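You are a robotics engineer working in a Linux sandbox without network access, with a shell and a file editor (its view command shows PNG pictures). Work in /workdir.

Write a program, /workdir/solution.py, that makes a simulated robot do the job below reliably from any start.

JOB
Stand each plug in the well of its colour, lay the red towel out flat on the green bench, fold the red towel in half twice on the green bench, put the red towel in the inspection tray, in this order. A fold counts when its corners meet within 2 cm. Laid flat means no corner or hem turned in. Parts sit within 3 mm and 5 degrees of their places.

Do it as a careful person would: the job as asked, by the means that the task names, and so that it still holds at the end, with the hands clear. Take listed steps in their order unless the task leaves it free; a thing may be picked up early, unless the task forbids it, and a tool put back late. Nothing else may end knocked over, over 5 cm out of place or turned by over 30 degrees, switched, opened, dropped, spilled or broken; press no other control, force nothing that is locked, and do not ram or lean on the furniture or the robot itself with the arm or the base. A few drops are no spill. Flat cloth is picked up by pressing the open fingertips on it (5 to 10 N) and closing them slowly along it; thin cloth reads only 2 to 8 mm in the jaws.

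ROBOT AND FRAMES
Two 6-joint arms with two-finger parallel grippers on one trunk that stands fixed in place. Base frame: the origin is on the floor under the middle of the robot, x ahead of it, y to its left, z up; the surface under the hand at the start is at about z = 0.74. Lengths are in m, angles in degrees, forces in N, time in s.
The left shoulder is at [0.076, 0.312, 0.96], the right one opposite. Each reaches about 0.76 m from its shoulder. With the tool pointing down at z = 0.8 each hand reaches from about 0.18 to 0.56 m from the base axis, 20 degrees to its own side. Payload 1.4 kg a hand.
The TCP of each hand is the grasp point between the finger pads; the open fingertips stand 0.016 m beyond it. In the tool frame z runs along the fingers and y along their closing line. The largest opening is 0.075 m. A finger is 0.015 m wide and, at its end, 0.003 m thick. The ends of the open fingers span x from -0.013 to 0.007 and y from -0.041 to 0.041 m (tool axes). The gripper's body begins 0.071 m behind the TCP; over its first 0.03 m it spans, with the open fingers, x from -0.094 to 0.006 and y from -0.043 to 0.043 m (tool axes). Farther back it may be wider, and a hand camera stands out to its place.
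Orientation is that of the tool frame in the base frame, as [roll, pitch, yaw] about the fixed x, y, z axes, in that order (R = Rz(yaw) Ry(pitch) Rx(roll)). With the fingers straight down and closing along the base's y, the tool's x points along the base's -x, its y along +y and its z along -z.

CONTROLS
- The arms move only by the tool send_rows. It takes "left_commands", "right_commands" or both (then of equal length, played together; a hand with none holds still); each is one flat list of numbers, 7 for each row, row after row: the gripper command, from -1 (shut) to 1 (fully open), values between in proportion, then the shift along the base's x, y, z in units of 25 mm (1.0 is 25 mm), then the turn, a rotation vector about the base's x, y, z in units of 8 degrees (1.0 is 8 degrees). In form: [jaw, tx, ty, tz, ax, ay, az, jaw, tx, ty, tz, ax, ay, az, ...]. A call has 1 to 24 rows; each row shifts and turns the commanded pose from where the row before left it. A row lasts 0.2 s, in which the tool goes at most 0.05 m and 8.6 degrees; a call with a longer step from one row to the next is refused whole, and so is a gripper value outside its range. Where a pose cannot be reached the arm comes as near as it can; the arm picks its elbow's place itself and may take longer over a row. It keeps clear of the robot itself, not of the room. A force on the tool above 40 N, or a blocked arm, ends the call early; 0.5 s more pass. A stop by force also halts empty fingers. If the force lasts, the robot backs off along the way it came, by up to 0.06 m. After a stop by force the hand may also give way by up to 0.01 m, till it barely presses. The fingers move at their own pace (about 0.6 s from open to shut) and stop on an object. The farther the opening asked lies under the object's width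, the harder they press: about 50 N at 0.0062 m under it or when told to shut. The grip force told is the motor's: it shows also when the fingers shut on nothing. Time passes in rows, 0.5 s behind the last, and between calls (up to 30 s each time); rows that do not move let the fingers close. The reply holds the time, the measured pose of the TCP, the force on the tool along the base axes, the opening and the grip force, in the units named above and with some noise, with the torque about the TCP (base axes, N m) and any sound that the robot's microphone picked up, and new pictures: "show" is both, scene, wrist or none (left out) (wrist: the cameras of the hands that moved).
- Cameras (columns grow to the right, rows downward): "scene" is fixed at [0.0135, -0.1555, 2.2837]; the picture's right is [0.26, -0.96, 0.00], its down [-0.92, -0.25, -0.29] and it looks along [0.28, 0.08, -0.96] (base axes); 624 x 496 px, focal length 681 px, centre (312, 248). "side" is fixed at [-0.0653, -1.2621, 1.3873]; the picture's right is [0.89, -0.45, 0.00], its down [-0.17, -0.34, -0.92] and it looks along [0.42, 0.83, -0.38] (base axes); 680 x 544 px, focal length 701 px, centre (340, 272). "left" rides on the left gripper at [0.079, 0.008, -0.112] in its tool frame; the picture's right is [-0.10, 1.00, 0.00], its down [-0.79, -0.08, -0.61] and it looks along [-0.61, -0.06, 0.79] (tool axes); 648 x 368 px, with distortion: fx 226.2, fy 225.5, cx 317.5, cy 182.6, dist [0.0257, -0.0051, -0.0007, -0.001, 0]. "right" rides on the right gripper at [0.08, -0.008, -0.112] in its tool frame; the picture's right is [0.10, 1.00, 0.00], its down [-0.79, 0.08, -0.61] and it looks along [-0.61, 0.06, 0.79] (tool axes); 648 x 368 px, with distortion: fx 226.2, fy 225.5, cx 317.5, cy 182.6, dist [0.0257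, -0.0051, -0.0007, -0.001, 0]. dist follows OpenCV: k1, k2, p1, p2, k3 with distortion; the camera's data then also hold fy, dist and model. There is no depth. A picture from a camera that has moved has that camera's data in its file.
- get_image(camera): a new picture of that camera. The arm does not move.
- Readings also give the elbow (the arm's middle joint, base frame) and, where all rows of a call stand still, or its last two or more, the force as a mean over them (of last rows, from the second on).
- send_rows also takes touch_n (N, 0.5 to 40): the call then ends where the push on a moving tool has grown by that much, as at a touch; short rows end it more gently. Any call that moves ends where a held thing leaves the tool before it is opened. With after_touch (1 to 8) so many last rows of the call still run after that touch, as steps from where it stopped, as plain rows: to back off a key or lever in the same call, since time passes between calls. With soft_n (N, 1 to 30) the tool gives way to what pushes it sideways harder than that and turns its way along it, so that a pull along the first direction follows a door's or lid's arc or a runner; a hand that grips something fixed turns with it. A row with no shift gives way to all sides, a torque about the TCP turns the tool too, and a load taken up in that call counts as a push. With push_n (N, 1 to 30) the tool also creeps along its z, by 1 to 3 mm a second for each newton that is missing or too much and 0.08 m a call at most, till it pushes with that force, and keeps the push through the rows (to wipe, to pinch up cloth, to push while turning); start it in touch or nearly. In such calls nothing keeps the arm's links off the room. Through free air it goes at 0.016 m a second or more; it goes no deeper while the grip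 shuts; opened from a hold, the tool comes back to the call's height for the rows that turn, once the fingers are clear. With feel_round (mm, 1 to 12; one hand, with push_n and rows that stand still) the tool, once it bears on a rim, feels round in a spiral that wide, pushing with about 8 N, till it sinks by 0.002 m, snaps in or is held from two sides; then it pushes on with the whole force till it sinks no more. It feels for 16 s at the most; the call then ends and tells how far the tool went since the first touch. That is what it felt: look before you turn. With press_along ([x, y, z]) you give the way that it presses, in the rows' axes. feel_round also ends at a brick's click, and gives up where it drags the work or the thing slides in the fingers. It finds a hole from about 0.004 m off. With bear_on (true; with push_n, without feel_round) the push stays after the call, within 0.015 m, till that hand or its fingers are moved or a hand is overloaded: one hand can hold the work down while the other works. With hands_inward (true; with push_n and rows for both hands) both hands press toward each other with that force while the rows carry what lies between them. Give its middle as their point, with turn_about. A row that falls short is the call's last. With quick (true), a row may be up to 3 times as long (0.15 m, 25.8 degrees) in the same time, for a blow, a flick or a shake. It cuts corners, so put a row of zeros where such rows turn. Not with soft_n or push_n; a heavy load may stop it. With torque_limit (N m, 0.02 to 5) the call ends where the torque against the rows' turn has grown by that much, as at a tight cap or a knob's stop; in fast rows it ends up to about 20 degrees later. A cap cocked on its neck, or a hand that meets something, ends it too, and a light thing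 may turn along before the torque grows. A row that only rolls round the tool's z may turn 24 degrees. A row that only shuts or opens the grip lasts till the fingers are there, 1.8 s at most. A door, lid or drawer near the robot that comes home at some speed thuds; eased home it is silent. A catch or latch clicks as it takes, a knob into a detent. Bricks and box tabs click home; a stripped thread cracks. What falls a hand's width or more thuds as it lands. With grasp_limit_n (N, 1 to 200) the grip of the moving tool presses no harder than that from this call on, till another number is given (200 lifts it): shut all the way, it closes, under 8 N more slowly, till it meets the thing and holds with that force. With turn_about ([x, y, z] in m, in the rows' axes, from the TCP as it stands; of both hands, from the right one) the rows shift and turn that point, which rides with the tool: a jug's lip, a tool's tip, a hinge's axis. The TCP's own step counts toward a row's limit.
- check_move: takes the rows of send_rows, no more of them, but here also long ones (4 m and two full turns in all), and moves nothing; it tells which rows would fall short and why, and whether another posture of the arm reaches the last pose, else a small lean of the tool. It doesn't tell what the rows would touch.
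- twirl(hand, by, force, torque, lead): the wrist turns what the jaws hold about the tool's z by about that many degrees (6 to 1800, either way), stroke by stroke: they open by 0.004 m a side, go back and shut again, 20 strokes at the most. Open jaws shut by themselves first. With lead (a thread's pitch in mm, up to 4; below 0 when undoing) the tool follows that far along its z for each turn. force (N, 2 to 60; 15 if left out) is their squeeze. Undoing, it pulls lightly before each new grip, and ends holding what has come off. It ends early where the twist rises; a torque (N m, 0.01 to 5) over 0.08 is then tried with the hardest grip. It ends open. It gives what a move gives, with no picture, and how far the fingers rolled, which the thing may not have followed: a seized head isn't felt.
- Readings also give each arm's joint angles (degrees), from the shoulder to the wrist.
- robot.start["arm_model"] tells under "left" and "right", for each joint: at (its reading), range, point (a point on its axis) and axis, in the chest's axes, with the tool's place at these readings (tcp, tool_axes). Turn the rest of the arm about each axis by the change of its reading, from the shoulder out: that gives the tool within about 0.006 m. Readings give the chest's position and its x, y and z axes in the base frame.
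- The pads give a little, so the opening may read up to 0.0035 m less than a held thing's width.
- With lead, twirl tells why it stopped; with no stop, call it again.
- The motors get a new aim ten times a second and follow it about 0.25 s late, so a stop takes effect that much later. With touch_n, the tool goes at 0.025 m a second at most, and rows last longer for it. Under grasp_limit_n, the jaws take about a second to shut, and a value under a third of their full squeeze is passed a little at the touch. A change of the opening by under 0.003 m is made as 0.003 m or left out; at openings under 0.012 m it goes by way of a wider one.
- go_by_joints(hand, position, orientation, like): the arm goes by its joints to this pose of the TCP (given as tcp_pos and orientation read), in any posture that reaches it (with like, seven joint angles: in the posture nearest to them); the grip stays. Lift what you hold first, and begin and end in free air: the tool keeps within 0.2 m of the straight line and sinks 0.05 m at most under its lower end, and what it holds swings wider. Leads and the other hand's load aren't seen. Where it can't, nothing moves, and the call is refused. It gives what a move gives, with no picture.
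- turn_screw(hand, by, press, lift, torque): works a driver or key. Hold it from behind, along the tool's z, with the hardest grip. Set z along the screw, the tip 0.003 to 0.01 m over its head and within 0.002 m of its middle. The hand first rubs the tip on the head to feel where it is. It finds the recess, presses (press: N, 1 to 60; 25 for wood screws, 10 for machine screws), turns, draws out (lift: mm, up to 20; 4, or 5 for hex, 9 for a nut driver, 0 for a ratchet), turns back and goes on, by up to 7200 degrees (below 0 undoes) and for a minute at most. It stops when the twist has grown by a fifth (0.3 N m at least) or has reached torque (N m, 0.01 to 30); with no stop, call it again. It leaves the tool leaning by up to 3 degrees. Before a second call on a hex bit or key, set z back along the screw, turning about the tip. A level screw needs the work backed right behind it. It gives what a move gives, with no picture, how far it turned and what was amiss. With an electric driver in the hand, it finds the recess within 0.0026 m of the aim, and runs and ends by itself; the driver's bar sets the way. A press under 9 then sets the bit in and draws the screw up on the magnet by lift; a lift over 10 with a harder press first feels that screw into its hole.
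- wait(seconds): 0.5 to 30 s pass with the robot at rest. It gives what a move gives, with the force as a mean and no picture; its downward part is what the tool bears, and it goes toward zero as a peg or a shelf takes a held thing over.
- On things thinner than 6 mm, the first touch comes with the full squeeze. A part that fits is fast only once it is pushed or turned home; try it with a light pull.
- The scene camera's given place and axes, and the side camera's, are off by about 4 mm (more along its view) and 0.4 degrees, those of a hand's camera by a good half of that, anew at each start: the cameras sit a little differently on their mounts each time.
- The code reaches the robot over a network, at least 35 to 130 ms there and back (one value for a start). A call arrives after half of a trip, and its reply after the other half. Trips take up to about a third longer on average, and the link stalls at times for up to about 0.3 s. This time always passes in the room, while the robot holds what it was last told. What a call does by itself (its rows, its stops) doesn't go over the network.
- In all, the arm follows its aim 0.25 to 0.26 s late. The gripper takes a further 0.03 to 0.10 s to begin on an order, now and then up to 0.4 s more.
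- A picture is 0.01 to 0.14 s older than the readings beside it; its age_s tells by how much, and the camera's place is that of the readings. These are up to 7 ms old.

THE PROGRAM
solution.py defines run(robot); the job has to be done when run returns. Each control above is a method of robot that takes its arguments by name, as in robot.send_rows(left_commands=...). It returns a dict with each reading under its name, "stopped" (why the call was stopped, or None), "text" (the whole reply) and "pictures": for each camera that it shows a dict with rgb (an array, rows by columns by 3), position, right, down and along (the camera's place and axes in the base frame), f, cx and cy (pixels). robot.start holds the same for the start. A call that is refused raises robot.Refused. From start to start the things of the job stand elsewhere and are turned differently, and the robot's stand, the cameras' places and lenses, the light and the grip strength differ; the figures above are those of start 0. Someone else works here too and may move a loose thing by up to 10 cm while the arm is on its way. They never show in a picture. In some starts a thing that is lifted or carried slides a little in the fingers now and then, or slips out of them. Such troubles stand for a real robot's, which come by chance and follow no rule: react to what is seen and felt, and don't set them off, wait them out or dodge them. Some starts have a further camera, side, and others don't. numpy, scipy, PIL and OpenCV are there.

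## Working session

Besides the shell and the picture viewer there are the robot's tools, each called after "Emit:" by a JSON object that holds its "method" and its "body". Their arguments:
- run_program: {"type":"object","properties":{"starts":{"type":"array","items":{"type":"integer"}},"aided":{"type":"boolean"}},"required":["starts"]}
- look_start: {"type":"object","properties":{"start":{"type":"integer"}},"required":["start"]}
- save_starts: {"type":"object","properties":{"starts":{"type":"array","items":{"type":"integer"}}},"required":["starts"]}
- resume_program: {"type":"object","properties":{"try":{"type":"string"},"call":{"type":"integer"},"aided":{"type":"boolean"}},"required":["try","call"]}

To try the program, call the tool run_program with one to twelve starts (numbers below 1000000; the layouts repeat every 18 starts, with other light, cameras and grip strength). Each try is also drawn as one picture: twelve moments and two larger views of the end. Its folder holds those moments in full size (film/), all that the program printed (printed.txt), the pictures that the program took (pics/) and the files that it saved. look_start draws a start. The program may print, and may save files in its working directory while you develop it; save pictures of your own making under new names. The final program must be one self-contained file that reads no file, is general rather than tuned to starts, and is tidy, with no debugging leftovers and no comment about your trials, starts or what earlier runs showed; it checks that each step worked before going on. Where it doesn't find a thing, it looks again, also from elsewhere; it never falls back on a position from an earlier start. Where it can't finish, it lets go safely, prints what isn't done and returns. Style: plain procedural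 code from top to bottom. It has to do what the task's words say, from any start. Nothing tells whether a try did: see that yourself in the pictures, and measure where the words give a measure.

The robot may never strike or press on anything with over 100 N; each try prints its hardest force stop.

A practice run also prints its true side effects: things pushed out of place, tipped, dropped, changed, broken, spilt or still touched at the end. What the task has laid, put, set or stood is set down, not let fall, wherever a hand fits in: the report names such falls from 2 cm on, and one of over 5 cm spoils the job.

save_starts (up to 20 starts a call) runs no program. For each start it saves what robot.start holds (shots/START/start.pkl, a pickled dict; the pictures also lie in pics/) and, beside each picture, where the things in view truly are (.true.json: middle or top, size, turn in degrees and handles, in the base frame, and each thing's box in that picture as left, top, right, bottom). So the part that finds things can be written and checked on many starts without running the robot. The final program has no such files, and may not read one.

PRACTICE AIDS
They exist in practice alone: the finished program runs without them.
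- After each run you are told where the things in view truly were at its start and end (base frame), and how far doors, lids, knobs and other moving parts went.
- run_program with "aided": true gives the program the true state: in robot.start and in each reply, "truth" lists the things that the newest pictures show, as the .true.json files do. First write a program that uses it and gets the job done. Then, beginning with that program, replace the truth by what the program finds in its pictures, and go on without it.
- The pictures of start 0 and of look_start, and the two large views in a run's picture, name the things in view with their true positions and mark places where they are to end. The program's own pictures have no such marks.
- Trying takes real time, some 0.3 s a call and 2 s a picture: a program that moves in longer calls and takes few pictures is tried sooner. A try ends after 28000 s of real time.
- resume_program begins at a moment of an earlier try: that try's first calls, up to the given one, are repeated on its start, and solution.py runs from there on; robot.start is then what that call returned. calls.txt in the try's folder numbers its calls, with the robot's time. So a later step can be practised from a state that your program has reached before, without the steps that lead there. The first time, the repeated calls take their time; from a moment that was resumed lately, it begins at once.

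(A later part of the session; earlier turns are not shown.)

```bash
cd /workdir; wc -l src/*; cat src/00_head.py; cat src/76_fold.py; cat dev/t37.py
```

```text
    72 src/00_head.py
   136 src/10_geometry.py
   102 src/20_arm.py
   205 src/30_views.py
   220 src/40_motion.py
   199 src/50_calibrate.py
   181 src/55_handles.py
   117 src/60_plugs.py
   279 src/62_plug_moves.py
   171 src/70_cloth_moves.py
    91 src/72_outline.py
   188 src/74_spread.py
    28 src/76_fold.py
  1989 total
"""Stand six plugs in their wells, then flatten a towel, fold it twice and lay it in the tray.

All places are kept in the bench frame: origin in the middle of the bench top, x away from
the robot, y to its left, z up. Lengths are in m.
"""
import itertools
from types import SimpleNamespace as Record

import cv2
import numpy as np
from scipy import ndimage
from scipy.optimize import least_squares

EX, EY, EZ = np.eye(3)
HANDS = ("left", "right")

# The things of the job.
BENCH_Z = 0.74
BENCH_HALF = np.array([0.3497, 0.4593])
BENCH_BEVEL = 0.0012
RACK_TOP = 0.024
RACK_HALF = np.array([0.0385, 0.1203])
WELLS_MIDDLE = np.array([0.0078, 0.0019, 0.0])
WELL_PITCH = 0.040
WELL_FLOOR = 0.008
TRAY_FLOOR = 0.004
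TRAY_AHEAD = 0.161
TRAY_HALF = 0.119
COLOURS = ("white", "yellow", "orange", "green", "blue", "black")
FOOT_RADIUS = {colour: 0.009 + 0.0015 * i for i, colour in enumerate(COLOURS)}
FOOT_TOP = 0.020
PLUG_TOP = 0.056
HANDLE_RADIUS = 0.0072
LYING_HEIGHT = 0.0095
LYING_TILT = dict(zip(COLOURS, np.radians([93, 96, 97, 100, 100, 94])))
TOWEL_SIDE = 0.352

# The robot.
ARM_BASE = {"left": np.array([0.06, 0.3, 0.96]), "right": np.array([0.06, -0.3, 0.96])}
SHOULDER_OUT, UPPER_ARM, FOREARM, WRIST = 0.02, 0.264, 0.2523, 0.074
FOREARM_BEND = np.radians(13.76)
TCP_FROM_WRIST = np.array([0.044, 0.0, 0.1665])
JOINT_RANGE = np.radians([[-148, 148], [-88, 118], [22, 175], [-88, 88], [-88, 88], [-118, 118]])
SLAB = ([-0.10, -0.43, 0.797], [0.16, 0.43, 0.86])
POST = ([-0.14, -0.05, 0.0], [-0.02, 0.05, 2.0])
FULL_OPEN = 0.075
TIP = 0.016

# Handling the plugs.
GRIP_HEIGHT = 0.045
PLUG_OPENING = 0.030
CARRY_RISE = 0.09
RELAY_COST = 3.0
HOLDS = list(itertools.product(HANDS, (0, 12, 24, 36, 46, 54, 60, -15, -30, -42, -48)))
TOUCH = 12.0

# Handling the towel.
CLOTH_LEAST = 0.0007
LONGEST_HANG = 0.47
FOLD_INSET = 0.016

# The map of the bench: x down the rows, y along the columns.
CELL = 0.002
MAP_HALF = BENCH_HALF + 0.10


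class Trouble(Exception):
    """A step of the job could not be done."""


class Slipped(Exception):
    """A hand has lost what it held."""


# ---------------------------------------------------------------- folding the towel

def side_middles(towel):
    corners = four_corners(towel)
    return [Record(tip=(a.meeting + b.meeting) / 2, inward=unit(np.cross(EZ, b.meeting - a.meeting)), span=length(b.meeting - a.meeting))
            for a, b in zip(corners, corners[1:] + corners[:1])]


def pleat_holds(job, around, hand, side):
    """Ways to pinch a pleat at the middle of a side, closing along it."""
    return pinch_holds(job, around, hand, [Record(point=side.tip + 0.010 * side.inward, closing=heading(side.inward) + np.pi / 2,
                                                  opening=0.032, cost=0.0, corner=side, creep=np.zeros(3), dip=0.0)])


def edge_holds(job, around, hand, side):
    """Ways to sweep up all layers at the middle of a side."""
    return pinch_holds(job, around, hand, [Record(point=side.tip + 0.009 * side.inward, closing=heading(side.inward),
                                                  opening=0.038, cost=0.0, corner=side, creep=0.6 * side.inward, dip=0.04)])


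def plan_fold(job, towel, holds_of):
    """Plan to lift the towel at the middles of two long sides that face each other, so that it hangs in half."""
    around, sides = surroundings(job), side_middles(towel)
    pairs = [(sides[i], sides[i - 2]) for i in range(4) if sides[i].span > 0.8 * TOWEL_SIDE]
    return plan_lay(job, [holds for pair in pairs for holds in itertools.product(
        *(holds_of(job, around, hand, side) for hand, side in zip(HANDS, pair)))], depth=TOWEL_SIDE / 2)
from t30 import *
import time,sys
def fake_towel(lo,hi):
    P=map_points().reshape(-1,3); P=P[np.all((P[:,:2]>lo)&(P[:,:2]<hi),1)]; O=P[~np.all((P[:,:2]>lo+0.002)&(P[:,:2]<hi-0.002),1)]
    return Record(points=P,outline=O,middle=P.mean(0),area=len(P)*CELL**2)
def show(job,p):
    if not p: return None
    out=[round(float(p.cost),1)]; K=lay_keys(job,p,p.span)
    for h in p.holds:
        E=[eased(job,h.hand,*k) for k in K[h.hand]]
        out.append('%s (%.2f,%.2f) yaw %d lean %d -> yaw %d leans %s'%(h.hand[0],*h.point[:2],np.degrees(wrapped(h.yaw)),np.degrees(np.arccos(min(1,-h.axes[2,2]))),np.degrees(wrapped(tool_yaw(E[-1][1]))),[int(np.degrees(np.arccos(min(1,-e[1][2,2])))) for e in E[::2]]))
    return out
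if __name__=='__main__':
  for st in map(int,sys.argv[1:]):
    job=fake_job(st); far,near=lay_lane(job,0.332); L=0.352; lo=np.array([near[0]-0.012,near[1]-L/2]); T=fake_towel(lo,lo+L)
    print(st,lo,'HEM',show(job,plan_hem(job,T,hems(T)[0])))
    print('    F1',show(job,plan_fold(job,T,pleat_holds)))
    lo[0]+=0.04; print('    F2',show(job,plan_fold(job,fake_towel(lo,lo+[L/2,L]),edge_holds)))
```

```bash
cd /workdir; cat src/70_cloth_moves.py src/72_outline.py
```

```text
# ---------------------------------------------------------------- handling cloth

def wrapped(angle):
    return (angle + np.pi) % (2 * np.pi) - np.pi


def tip(job, hand):
    place, axes = pose(job, hand)
    return place + TIP * axes[:, 2]


def tool_yaw(axes):
    return heading(axes[:, 1]) - np.pi / 2


def ground_place(point, axes):
    """Where the TCP is when the lowest part of the fingertips is at this point."""
    return point - axes @ [np.interp(axes[2, 0], [-0.15, 0.15], [0.006, -0.010]), 0, TIP]


def elbow_is_bent(q, axes):
    """A straight arm reads forces badly; the less the hand leans, the more easily it can bend the elbow by leaning."""
    return np.degrees(q[2]) > np.interp(-axes[2, 2], [0.3, 0.75, 1.0], [34, 48, 58])


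def pinch_holds(job, around, hand, spots):
    """Ways for a hand to pinch cloth, the best first. Each spot gives a point, the heading that the jaws close along,
    their opening and a cost."""
    holds = []
    for spot, side in itertools.product(spots, (-90, 90)):
        yaw, ways = spot.closing + np.radians(side), []
        for lean in (0, 12, 24, 36, 46, 54, -15, -30):
            axes = tool_axes(yaw, np.radians(lean))
            place = ground_place(spot.point + 0.003 * EZ, axes)
            cost = pose_cost(job, around, hand, place, axes) + (lean / 18) ** 2 + spot.cost
            cost += 5 * (not elbow_is_bent(motor_joints(job, hand, place + 0.03 * EZ, axes), axes))
            ways.append(Record(**{**vars(spot), "cost": cost}, hand=hand, yaw=yaw, axes=axes))
        holds.append(min(ways, key=lambda way: way.cost))
    return sorted((hold for hold in holds if hold.cost < np.inf), key=lambda hold: hold.cost)


def corner_holds(job, around, hand, corner, top_only=False):
    """Ways to pinch the very tip of a corner: one finger pins it, the other sweeps it up from the bench.
    With both fingers on the cloth, they take its top layer only."""
    spots = []
    for turn in np.radians([0, -22, 22, -45, 45]):
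        closing = direction(heading(corner.inward) + turn)
        middle = 0.012 * corner.inward + 0.015 * closing if top_only else 0.023 * corner.inward + (0.007 * abs(turn) - 0.015) * closing
        spots.append(Record(point=corner.tip + middle, closing=heading(closing), opening=0.030, cost=(turn / 0.6) ** 2, corner=corner,
                            creep=0.6 * closing, dip=0.0 if top_only else 0.04))
    return pinch_holds(job, around, hand, spots)


def pinch(job, hand, place, axes, creep):
    """Press the open fingertips on the cloth and close them slowly along it; the hand creeps with them
    by so much for each unit that they close. True if they have some."""
    move(job, {hand: [(place + 0.02 * EZ, axes)]}, speed=0.08, rest=1)
    settle(job, hand, place + 0.02 * EZ, axes)
    move(job, {hand: [(place + 0.001 * EZ, axes)]}, speed=0.04, touch_n=TOUCH)
    touched = (pose(job, hand)[0] - place) * 1000  #DEV
    press = {"push_n": 8, "press_along": [0, 0, -1]}
    send(job, {hand: [[jaw(job, hand), 0, 0, 0, 0, 0, 0]] * 4}, **press)
    pressed = (pose(job, hand)[0] - place) * 1000  #DEV
    for _ in range(4):
        widths = np.r_[np.arange(job.reply[hand + "_grip_width"], 0.008, -0.006), 0, 0]
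        rows = [[2 * width / FULL_OPEN - 1, *job.frame @ creep * -closed / 0.025, 0, 0, 0]
                for width, closed in zip(widths[1:], np.diff(widths))]
        if send(job, {hand: rows}, **press):
            break
    set_jaws(job, hand, 0.0, grasp_limit_n=40)
    state(job, hand, "pinched", touched, pressed, (pose(job, hand)[0] - place) * 1000)  #DEV
    shift(job, hand, 0.015 * EZ, speed=0.05, rest=1)
    return has_cloth(job, hand)


def take_corner(job, hold, leeway=0.04):
    """Look at the place of a hold from close by, as it may have moved (by the leeway at most), and pinch it; after
    a miss, a little farther in. The hand dips so that its outer finger keeps to the bench."""
    hand, corner, offset = hold.hand, Record(**vars(hold.corner)), hold.point - hold.corner.tip
    axes = rotation(np.cross(direction(hold.closing), EZ) * hold.dip) @ hold.axes
    for attempt, farther in enumerate((0.0, 0.003, 0.008, 0.015)):
        place = ground_place(corner.tip + offset + farther * corner.inward, axes)
        job.arms[hand].opening = hold.opening + farther / 2
        travel(job, hand, place + 0.07 * EZ, axes, height=0.06 if attempt else 0.10, rest=1)
        view = hand_view(job, hand)
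        moved = corner_shift(view, corner)
        note("corner moved", moved)  #DEV
        if moved is None or length(moved) > leeway + 0.01 * (attempt > 0):
            return False
        corner.tip = corner.tip + moved
        if pinch(job, hand, place + moved - at_height(drift(job, hand, view), 0.0), axes, hold.creep):
            hold.point = corner.tip + offset + farther * corner.inward
            return True
    return False


def has_cloth(job, hand):
    held = job.reply[hand + "_grip_width"] > CLOTH_LEAST
    job.arms[hand].least_width = CLOTH_LEAST / 2 if held else -1.0
    return held


def eased(job, hand, point, axes):
    """The pose with the fingertips at this point, leant from these axes no more than the arm's reach asks; or None."""
    across = np.cross(direction(heading(point - arm_base(job, hand))), EZ)
    leans = [across * lean for lean in range(-72, 125, 4)] + [job.frame[1] * lean for lean in range(4, 45, 4)]
    for lean in sorted(leans, key=length):
        leant = rotation(np.radians(lean)) @ axes
        q = motor_joints(job, hand, point - TIP * leant[:, 2], leant)
        if slack(q) > 4 and elbow_is_bent(q, leant) and room(job, hand, q, 0.01) > 0.008:
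            return point - TIP * leant[:, 2], leant
    return None


def upright(job, hand, point, yaw=None):
    """A key for tip_paths: the fingers point down at this point, and are turned as near to a yaw as the wrist allows."""
    out = heading(point - arm_base(job, hand))
    return np.asarray(point, float), tool_axes(out if yaw is None else out + np.clip(wrapped(yaw - out), -1.9, 1.9))


def arms_meet(job, joints):
    """Whether two arms with shut jaws come too close while they go in step through these joint angles."""
    return len(joints) == 2 and any(arm_gap(*(arm_balls(job, hand, q, 0.01) for hand, q in zip(joints, qs))) < 0.003
                                    for qs in zip(*joints.values()))


def tip_paths(job, keys, starts=None):
    """Poses that lead the fingertips of hands in step and in straight lines through keys (a point and the wanted axes);
    None if that cannot be done."""
    stops = {}
    for hand in keys:
        poses = [starts[hand] if starts else pose(job, hand)] + [eased(job, hand, *key) for key in keys[hand]]
        if any(stop is None for stop in poses):
            return None
        stops[hand] = np.array([np.r_[place + TIP * axes[:, 2], motor_joints(job, hand, place, axes)] for place, axes in poses])
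    if arms_meet(job, {hand: rows[1:, 3:] for hand, rows in stops.items()}):
        return None
    spans = np.max([np.maximum(length(steps[:, :3]) / 0.029, np.abs(steps[:, 3:]).max(1) / 0.13)
                    for steps in (np.diff(rows, axis=0) for rows in stops.values())], 0)
    paths = {hand: [eased(job, hand, row[:3], true_pose(job, hand, row[3:])[1])
                    for a, b, span in zip(rows, rows[1:], spans) for row in np.linspace(a, b, 2 + int(span))[1:]]
             for hand, rows in stops.items()}
    if any(step is None for path in paths.values() for step in path):
        return None
    return None if arms_meet(job, {hand: [motor_joints(job, hand, *step) for step in paths[hand]] for hand in paths}) else paths


def lead(job, keys, **options):
    paths = tip_paths(job, keys)
    if paths is None:
        raise Trouble("the towel cannot be led that way")
    return move(job, paths, **options)


def let_go(job, hands=HANDS):
    """Lower what the hands hold to the bench, open the jaws gently and rise clear of the cloth."""
    for hand in hands:
        if is_holding(job, hand) and tip(job, hand)[2] > 0.06:
            go_vertically(job, hand, 0.05)
    set_jaws(job, hands, 0.03, rows=3)
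    for hand in hands:
        if tip(job, hand)[2] < 0.09:
            go_vertically(job, hand, 0.10)


def go_vertically(job, hand, height):
    place, axes = pose(job, hand)
    goal = at_height(tip(job, hand), height)
    move(job, tip_paths(job, {hand: [(goal, axes)]}) or {hand: [(goal - TIP * axes[:, 2], axes)]}, speed=0.08)


# ---------------------------------------------------------------- the towel's outline

def towel_in(view, z=0.004):
    """What a view shows of the towel: the places that it covers, its outline (anticlockwise), middle and area; or None."""
    red = (top_view(view, view.red, z) > 0.5) & (top_view(view, view.hidden, z) < 0.5)
    parts = blobs(grown(shrunk(grown(red, 1), 2), 1))
    if not parts or parts[0].sum() * CELL ** 2 < 0.002:
        return None
    covered = ndimage.binary_fill_holes(parts[0])
    points = at_height(map_place(np.argwhere(covered)), 0.0)
    border = cv2.findContours(covered.astype(np.uint8), cv2.RETR_EXTERNAL, cv2.CHAIN_APPROX_NONE)[0][0][:, 0, ::-1]
    return Record(points=points, outline=at_height(map_place(border), 0.0), middle=points.mean(0), area=len(points) * CELL ** 2)


def corner_near(towel, end):
    """A tip of the outline, the way inward from it, and the angle that the towel fills round it."""
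    near = towel.points[length(towel.points - end) < 0.045]
    return Record(tip=end, inward=unit(near.mean(0) - end), angle=2 * len(near) * CELL ** 2 / 0.045 ** 2)


def outermost(towel, outward):
    out = towel.outline @ outward
    end = towel.outline[np.argmax(out)]
    return corner_near(towel, towel.outline[(out > out.max() - 0.002) & (length(towel.outline - end) < 0.01)].mean(0))


def corner_shift(view, corner):
    """How far from its known place a close view shows a corner; None if it doesn't show it."""
    steps = np.arange(-0.05, 0.05, 0.001)
    points = corner.tip + at_height(np.stack(np.meshgrid(steps, steps), -1), 0.003)
    pixels = project(view, points)
    red = shrunk((sample(view.red, pixels) > 0.5) & (sample(view.hidden, pixels) < 0.5) & in_picture(view, pixels), 1)
    offsets = at_height(points[red] - corner.tip, 0.0)
    if len(offsets) < 100:
        return None
    out = -offsets @ corner.inward - 0.25 * np.abs(offsets @ np.cross(EZ, corner.inward))
    moved = offsets[out > out.max() - 0.002].mean(0)
    return moved - 0.001 * corner.inward if length(moved) < 0.04 else None


def outline_corners(towel):
    """The tips of the outline, anticlockwise."""
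    corners = []
    for corner in sorted((outermost(towel, direction(angle)) for angle in np.radians(np.arange(0, 360, 15))), key=lambda corner: corner.angle):
        if all(length(corner.tip - other.tip) > 0.035 for other in corners):
            corners.append(corner)
    return sorted(corners, key=lambda corner: heading(corner.tip - towel.middle))


def hems(towel):
    """Pairs of tips that may be the two ends of one side of the towel, with the towel on the left of the way from
    the first to the second; the likeliest first. The far one is best: it trailed when the towel was laid out."""
    found = []
    for first, second in itertools.permutations(outline_corners(towel), 2):
        span, along = length(second.tip - first.tip), unit(second.tip - first.tip)
        beyond = np.max((towel.outline - first.tip) @ np.cross(along, EZ))
        chord = np.linspace(first.tip, second.tip, 12)
        wavy = length(chord[:, None] - towel.outline).min(1).max()
        if 0.24 < span < 0.38 and beyond < 0.035 and wavy < 0.045:
            blunt = sum((max(np.degrees(corner.angle) - 105, 0) / 15) ** 2 + (max(75 - np.degrees(corner.angle), 0) / 30) ** 2
                        for corner in (first, second))
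            short = (max(TOWEL_SIDE - 0.015 - span, 0) / 0.03) ** 2
            found.append(Record(cost=blunt + short + (max(beyond, wavy) / 0.025) ** 2 + 1.5 * (1 - along[1]), ends=(first, second)))
    return sorted(found, key=lambda hem: hem.cost)


def four_corners(towel):
    """The corners (anticlockwise) of a towel that lies about as a rectangle. Beside its tip, each has the place where
    the lines of its two sides meet."""
    middle, short, long, yaw = bounding_rectangle(towel.outline)
    offsets, lines = towel.outline - at_height(middle, 0.0), []
    for side in range(4):
        out, along = direction(yaw + side * np.pi / 2), direction(yaw + (side + 1) * np.pi / 2)
        near = (np.abs(offsets @ along) < 0.38 * (long, short)[side % 2]) & (offsets @ out > 0)
        slope, reach = np.polyfit(offsets[near] @ along, offsets[near] @ out + CELL / 2, 1) if near.sum() > 4 else (0.0, 0.0)
        lines.append(np.r_[(out - slope * along)[:2], reach])
    corners = []
    for side in range(4):
        pair, outward = np.array([lines[side - 1], lines[side]]), direction(yaw + (side - 0.5) * np.pi / 2)
        meeting = at_height(middle + np.linalg.lstsq(pair[:, :2], pair[:, 2], rcond=None)[0], 0.0)
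        corners.append(Record(tip=outermost(towel, outward).tip, inward=-outward, meeting=meeting))
    return corners


def shape_of(towel):
    """The lengths of the four sides, and by how much each corner falls short."""
    corners = four_corners(towel)
    meetings = np.array([corner.meeting for corner in corners])
    return length(np.roll(meetings, -1, 0) - meetings), np.array([(corner.tip - corner.meeting) @ corner.inward for corner in corners])
```

```bash
cd /workdir; cat src/74_spread.py
```

```text
# ---------------------------------------------------------------- spreading the towel

def between_arms(job):
    return (arm_base(job, "left") + arm_base(job, "right")) / 2


def lay_lane(job, span):
    """The far and the near end of the free way along which a towel of this width is laid out."""
    y = np.clip(between_arms(job)[1], job.rack[1] + TRAY_HALF + 0.055 + span / 2, BENCH_HALF[1] - 0.04 - span / 2)
    xs = np.arange(-BENCH_HALF[0] + 0.035, 0.08, 0.005)
    lines = np.stack(np.meshgrid(xs, y + np.linspace(-0.5, 0.5, 5) * span, 0.07, indexing="ij"), -1).reshape(len(xs), -1, 3)
    gaps = fixed_distance(job, lines).min(1)
    return np.array([xs[gaps > 0.03][-1], y, 0.0]), np.array([xs[gaps > 0.048][0], y, 0.0])


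def lay_stops(job, plan, span):
    """The way of the middle between two hands that hang the towel up and lay it out toward the robot.
    Held by a hem it is as deep as it is wide; held across, the wider it is the less deep."""
    depth = plan.depth or min(TOWEL_SIDE - 0.008, 0.12 / span)
    far, near = lay_lane(job, span)
    near[0] += 0.04 * (depth < 0.2)
    far[0] = min(far[0], near[0] + max(depth + 0.06, 0.32))
    down = max(near[0] + 0.03, far[0] - 0.06 - 1.2 * depth)
    return np.array([[x, near[1], z] for x, z in ((far[0], depth + 0.04), (far[0], depth + 0.008), (far[0] - 0.05, depth - 0.022),
                                                 (down, 0.045), (near[0], 0.022), (near[0], 0.006))])


def hang_keys(job, plan):
    """Keys that lift the towel from two holds and bring it to the start of its way, stretched all along."""
    left, right = (hold.point for hold in plan.holds)
    span, line = length((left - right)[:2]), heading(left - right)
    turn, start, end = wrapped(np.pi / 2 - line), (left + right) / 2, lay_stops(job, plan, span)[0]
    keys = {}
    for hold, side in zip(plan.holds, (0.5, -0.5)):
        keys[hold.hand] = [(at_height(hold.point, 0.04), hold.axes)]
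        for share in np.linspace(0, 1, 2 + int(abs(turn) / 0.25)):
            middle = at_height(start + share * (end - start), np.interp(share, [0, 0.5], [0.12 if plan.depth is None else end[2], end[2]]))
            keys[hold.hand].append(upright(job, hold.hand, middle + side * span * direction(line + share * turn),
                                           plan.yaws[hold.hand] - (1 - share) * turn))
    return keys


def lay_keys(job, plan, span):
    return {hand: [upright(job, hand, middle + side * span * EY, plan.yaws[hand]) for middle in lay_stops(job, plan, span)[1:]]
            for hand, side in zip(HANDS, (0.5, -0.5))}


def draw_taut(job):
    """Move the hands apart until the cloth between them pulls. Returns the span at which it is just straight."""
    for step in range(20):
        line = unit(tip(job, "left") - tip(job, "right"))
        send(job, {hand: [[-1, *job.frame @ line * side * 0.1, 0, 0, 0]] * 2 + [[-1, 0, 0, 0, 0, 0, 0]] * 2 for hand, side in zip(HANDS, (1, -1))})
        pulls = [-side * np.array(job.reply[hand + "_force"]) @ job.frame @ line for hand, side in zip(HANDS, (1, -1))]
        if min(pulls) > 4:
            break
    note("  taut", step, length(tip(job, "left") - tip(job, "right")), np.array(pulls))  #DEV
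    return length(tip(job, "left") - tip(job, "right")) - 0.004


def lay_out(job, plan):
    """Lift the towel by the two holds of a plan and lay it out. The hands keep hold."""
    lead(job, hang_keys(job, plan), speed=0.12, rest=1)
    keys = lay_keys(job, plan, draw_taut(job))
    side_shot(job); towel_truth(job, "hanging")  #DEV
    lead(job, keys, speed=0.10, rest=1)
    side_shot(job); towel_truth(job, "laid"); note("  tips", tip(job, "left"), tip(job, "right"))  #DEV


def plan_lay(job, choices, inside=None, depth=None):
    """The best pair of holds (from a list of left and right ones) to lay the towel out by, and the yaws that they
    then take; or None. The corners of a hem are turned to face the side on which a point inside the towel lies."""
    plans, middle = [], lay_lane(job, 0.3)[1] + 0.15 * EX
    for holds in choices:
        line, span = heading(holds[0].point - holds[1].point), length(holds[0].point - holds[1].point)
        turn, yaws, cost = wrapped(np.pi / 2 - line), {}, 0.0
        for hold, side in zip(holds, (0.5, -0.5)):
            yaws[hold.hand] = hold.yaw + turn
            if inside is not None:
                across = line + np.pi / 2 * np.sign(wrapped(heading(inside - hold.point) - line))
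                yaws[hold.hand] += 0.8 * wrapped(across - hold.closing)
            possible = tool_yaw(upright(job, hold.hand, middle + side * span * EY, yaws[hold.hand])[1])
            cost += hold.cost + 4 * abs(wrapped(possible - yaws[hold.hand]))
        plans.append(Record(cost=cost + turn ** 2, holds=holds, yaws=yaws, span=span, depth=depth))
    for plan in sorted(plans, key=lambda plan: plan.cost)[:12]:
        starts = {hold.hand: (ground_place(hold.point, hold.axes), hold.axes) for hold in plan.holds}
        hang, lay = hang_keys(job, plan), lay_keys(job, plan, plan.span)
        if tip_paths(job, {hand: hang[hand] + lay[hand] for hand in HANDS}, starts):
            return plan
    return None


def plan_hem(job, towel, hem):
    around = surroundings(job)
    return plan_lay(job, [holds for ends in (hem.ends, hem.ends[::-1]) for holds in itertools.product(
        *(corner_holds(job, around, hand, end)[:4] for hand, end in zip(HANDS, ends)))], towel.middle)


def take_and_lay(job, plan, leeway=0.04):
    if all(take_corner(job, hold, leeway) for hold in plan.holds):
        lay_out(job, plan)


def plan_beside(job, kept, corner, inside=None):
    """Plan to lay the towel out by a hold that one hand keeps and by a corner for the other hand."""
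    axes = pose(job, kept.hand)[1]
    now = Record(hand=kept.hand, point=tip(job, kept.hand), axes=axes, yaw=tool_yaw(axes), cost=0.0,
                 closing=kept.closing + tool_yaw(axes) - kept.yaw)
    holds = corner_holds(job, surroundings(job), other_hand(kept.hand), corner, top_only=inside is not None)[:6]
    return plan_lay(job, [(now, hold) if kept.hand == "left" else (hold, now) for hold in holds], inside)


def drag_keys(job, hand, hanging):
    """Keys to hang the towel up from one hand and draw it out along the bench toward that hand's side."""
    start, way = (job.rack[1] + 0.21, 1) if hand == "left" else (min(arm_base(job, "left")[1], 0.38), -1)
    travel = min(hanging, start - job.rack[1] - 0.15) if hand == "right" else hanging
    stops = ((0.0, hanging + 0.05), (0.0, hanging), (travel - 0.07, hanging - travel + 0.08), (travel + 0.02, hanging - travel + 0.05))
    return [upright(job, hand, np.array([-0.16, start + way * gone, height])) for gone, height in stops]


def plan_drag(job, towel):
    """The best hold to hang the towel up from one hand, or None."""
    around, holds = surroundings(job), []
    for hand in HANDS:
        keys = drag_keys(job, hand, LONGEST_HANG)
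        if all(eased(job, hand, *key) for key in keys):
            effort = 5 * length(keys[0][0] - arm_base(job, hand)) + 20 * keys[-1][0][2]
            holds += [Record(**{**vars(hold), "cost": hold.cost + 1.5 * corner.angle + effort})
                      for corner in outline_corners(towel) for hold in corner_holds(job, around, hand, corner)[:1]]
    return min(holds, key=lambda hold: hold.cost, default=None)


def drag_out(job, hold):
    """Draw the towel out from one hand: its trailing end is then a corner. Returns a plan to take that too, or None."""
    hanging, plan = LONGEST_HANG, None
    for _ in range(2):
        keys, here = drag_keys(job, hold.hand, hanging), tip(job, hold.hand)
        lead(job, {hold.hand: [(here + 0.10 * EZ, pose(job, hold.hand)[1]), upright(job, hold.hand, at_height(here, hanging - 0.05)), keys[0]]}, rest=4)
        lead(job, {hold.hand: keys[1:]}, speed=0.12, rest=1)
        towel = towel_in(scene_view(job))
        towel_truth(job, "dragged")  #DEV
        if towel is None:
            return None
        end = outermost(towel, unit(at_height(keys[0][0] - keys[-1][0], 0.0)))
        plan, hanging = plan_beside(job, hold, end), length(end.tip - tip(job, hold.hand))
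        note("  end", end.tip, hanging, plan and plan.cost)  #DEV
        if hanging > LONGEST_HANG - 0.05 or (plan and plan.cost < 6):
            break
    return plan


def lay_by_ends(job, hold):
    """From any hold, find two corners next to each other and lay the towel out by them. The end that trails from
    one hand is a corner; what trails from that one and the first hold is a corner next to it."""
    first, second = HANDS.index(hold.hand), HANDS.index(other_hand(hold.hand))
    park(job, HANDS[second], away=True)
    plan = take_corner(job, hold) and drag_out(job, hold)
    if not (plan and take_corner(job, plan.holds[second])):
        return
    lay_out(job, plan)
    let_go(job, [hold.hand])
    park(job, hold.hand, lay_lane(job, 0.4)[1] + np.array([[x, y, 0] for x in (0.1, 0.2, 0.3) for y in (-0.12, 0, 0.12)]))
    towel = towel_in(scene_view(job))
    plan = towel and plan_beside(job, plan.holds[second], outermost(towel, EX), towel.middle)
    if plan and take_corner(job, plan.holds[first]):
        lay_out(job, plan)


def move_towel_aside(job):
    """Lift the towel off whatever it may hide, and set it down elsewhere. Returns where it lay, or None."""
    towel = towel_in(look_at_bench(job))
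    hold = towel and plan_drag(job, towel)
    if not hold:
        return None
    spots = [np.array([x, y, 0.0]) for x in (-0.22, -0.08) for y in np.arange(-0.02, 0.37, 0.04)]
    ways = [[upright(job, hold.hand, at_height(spot, height)) for height in (LONGEST_HANG, 0.25, 0.05)]
            for spot in sorted(spots, key=lambda spot: -min(length(spot - towel.middle), 0.3))]
    keys = next((way for way in ways if all(eased(job, hold.hand, *key) for key in way)), None)
    park(job, other_hand(hold.hand), away=True)
    try:
        if keys and take_corner(job, hold):
            lead(job, {hold.hand: [(at_height(hold.point, 0.12), hold.axes),
                                   upright(job, hold.hand, at_height(towel.middle, LONGEST_HANG))] + keys}, speed=0.12)
    except Slipped:
        pass
    let_go(job)
    return towel.middle
```

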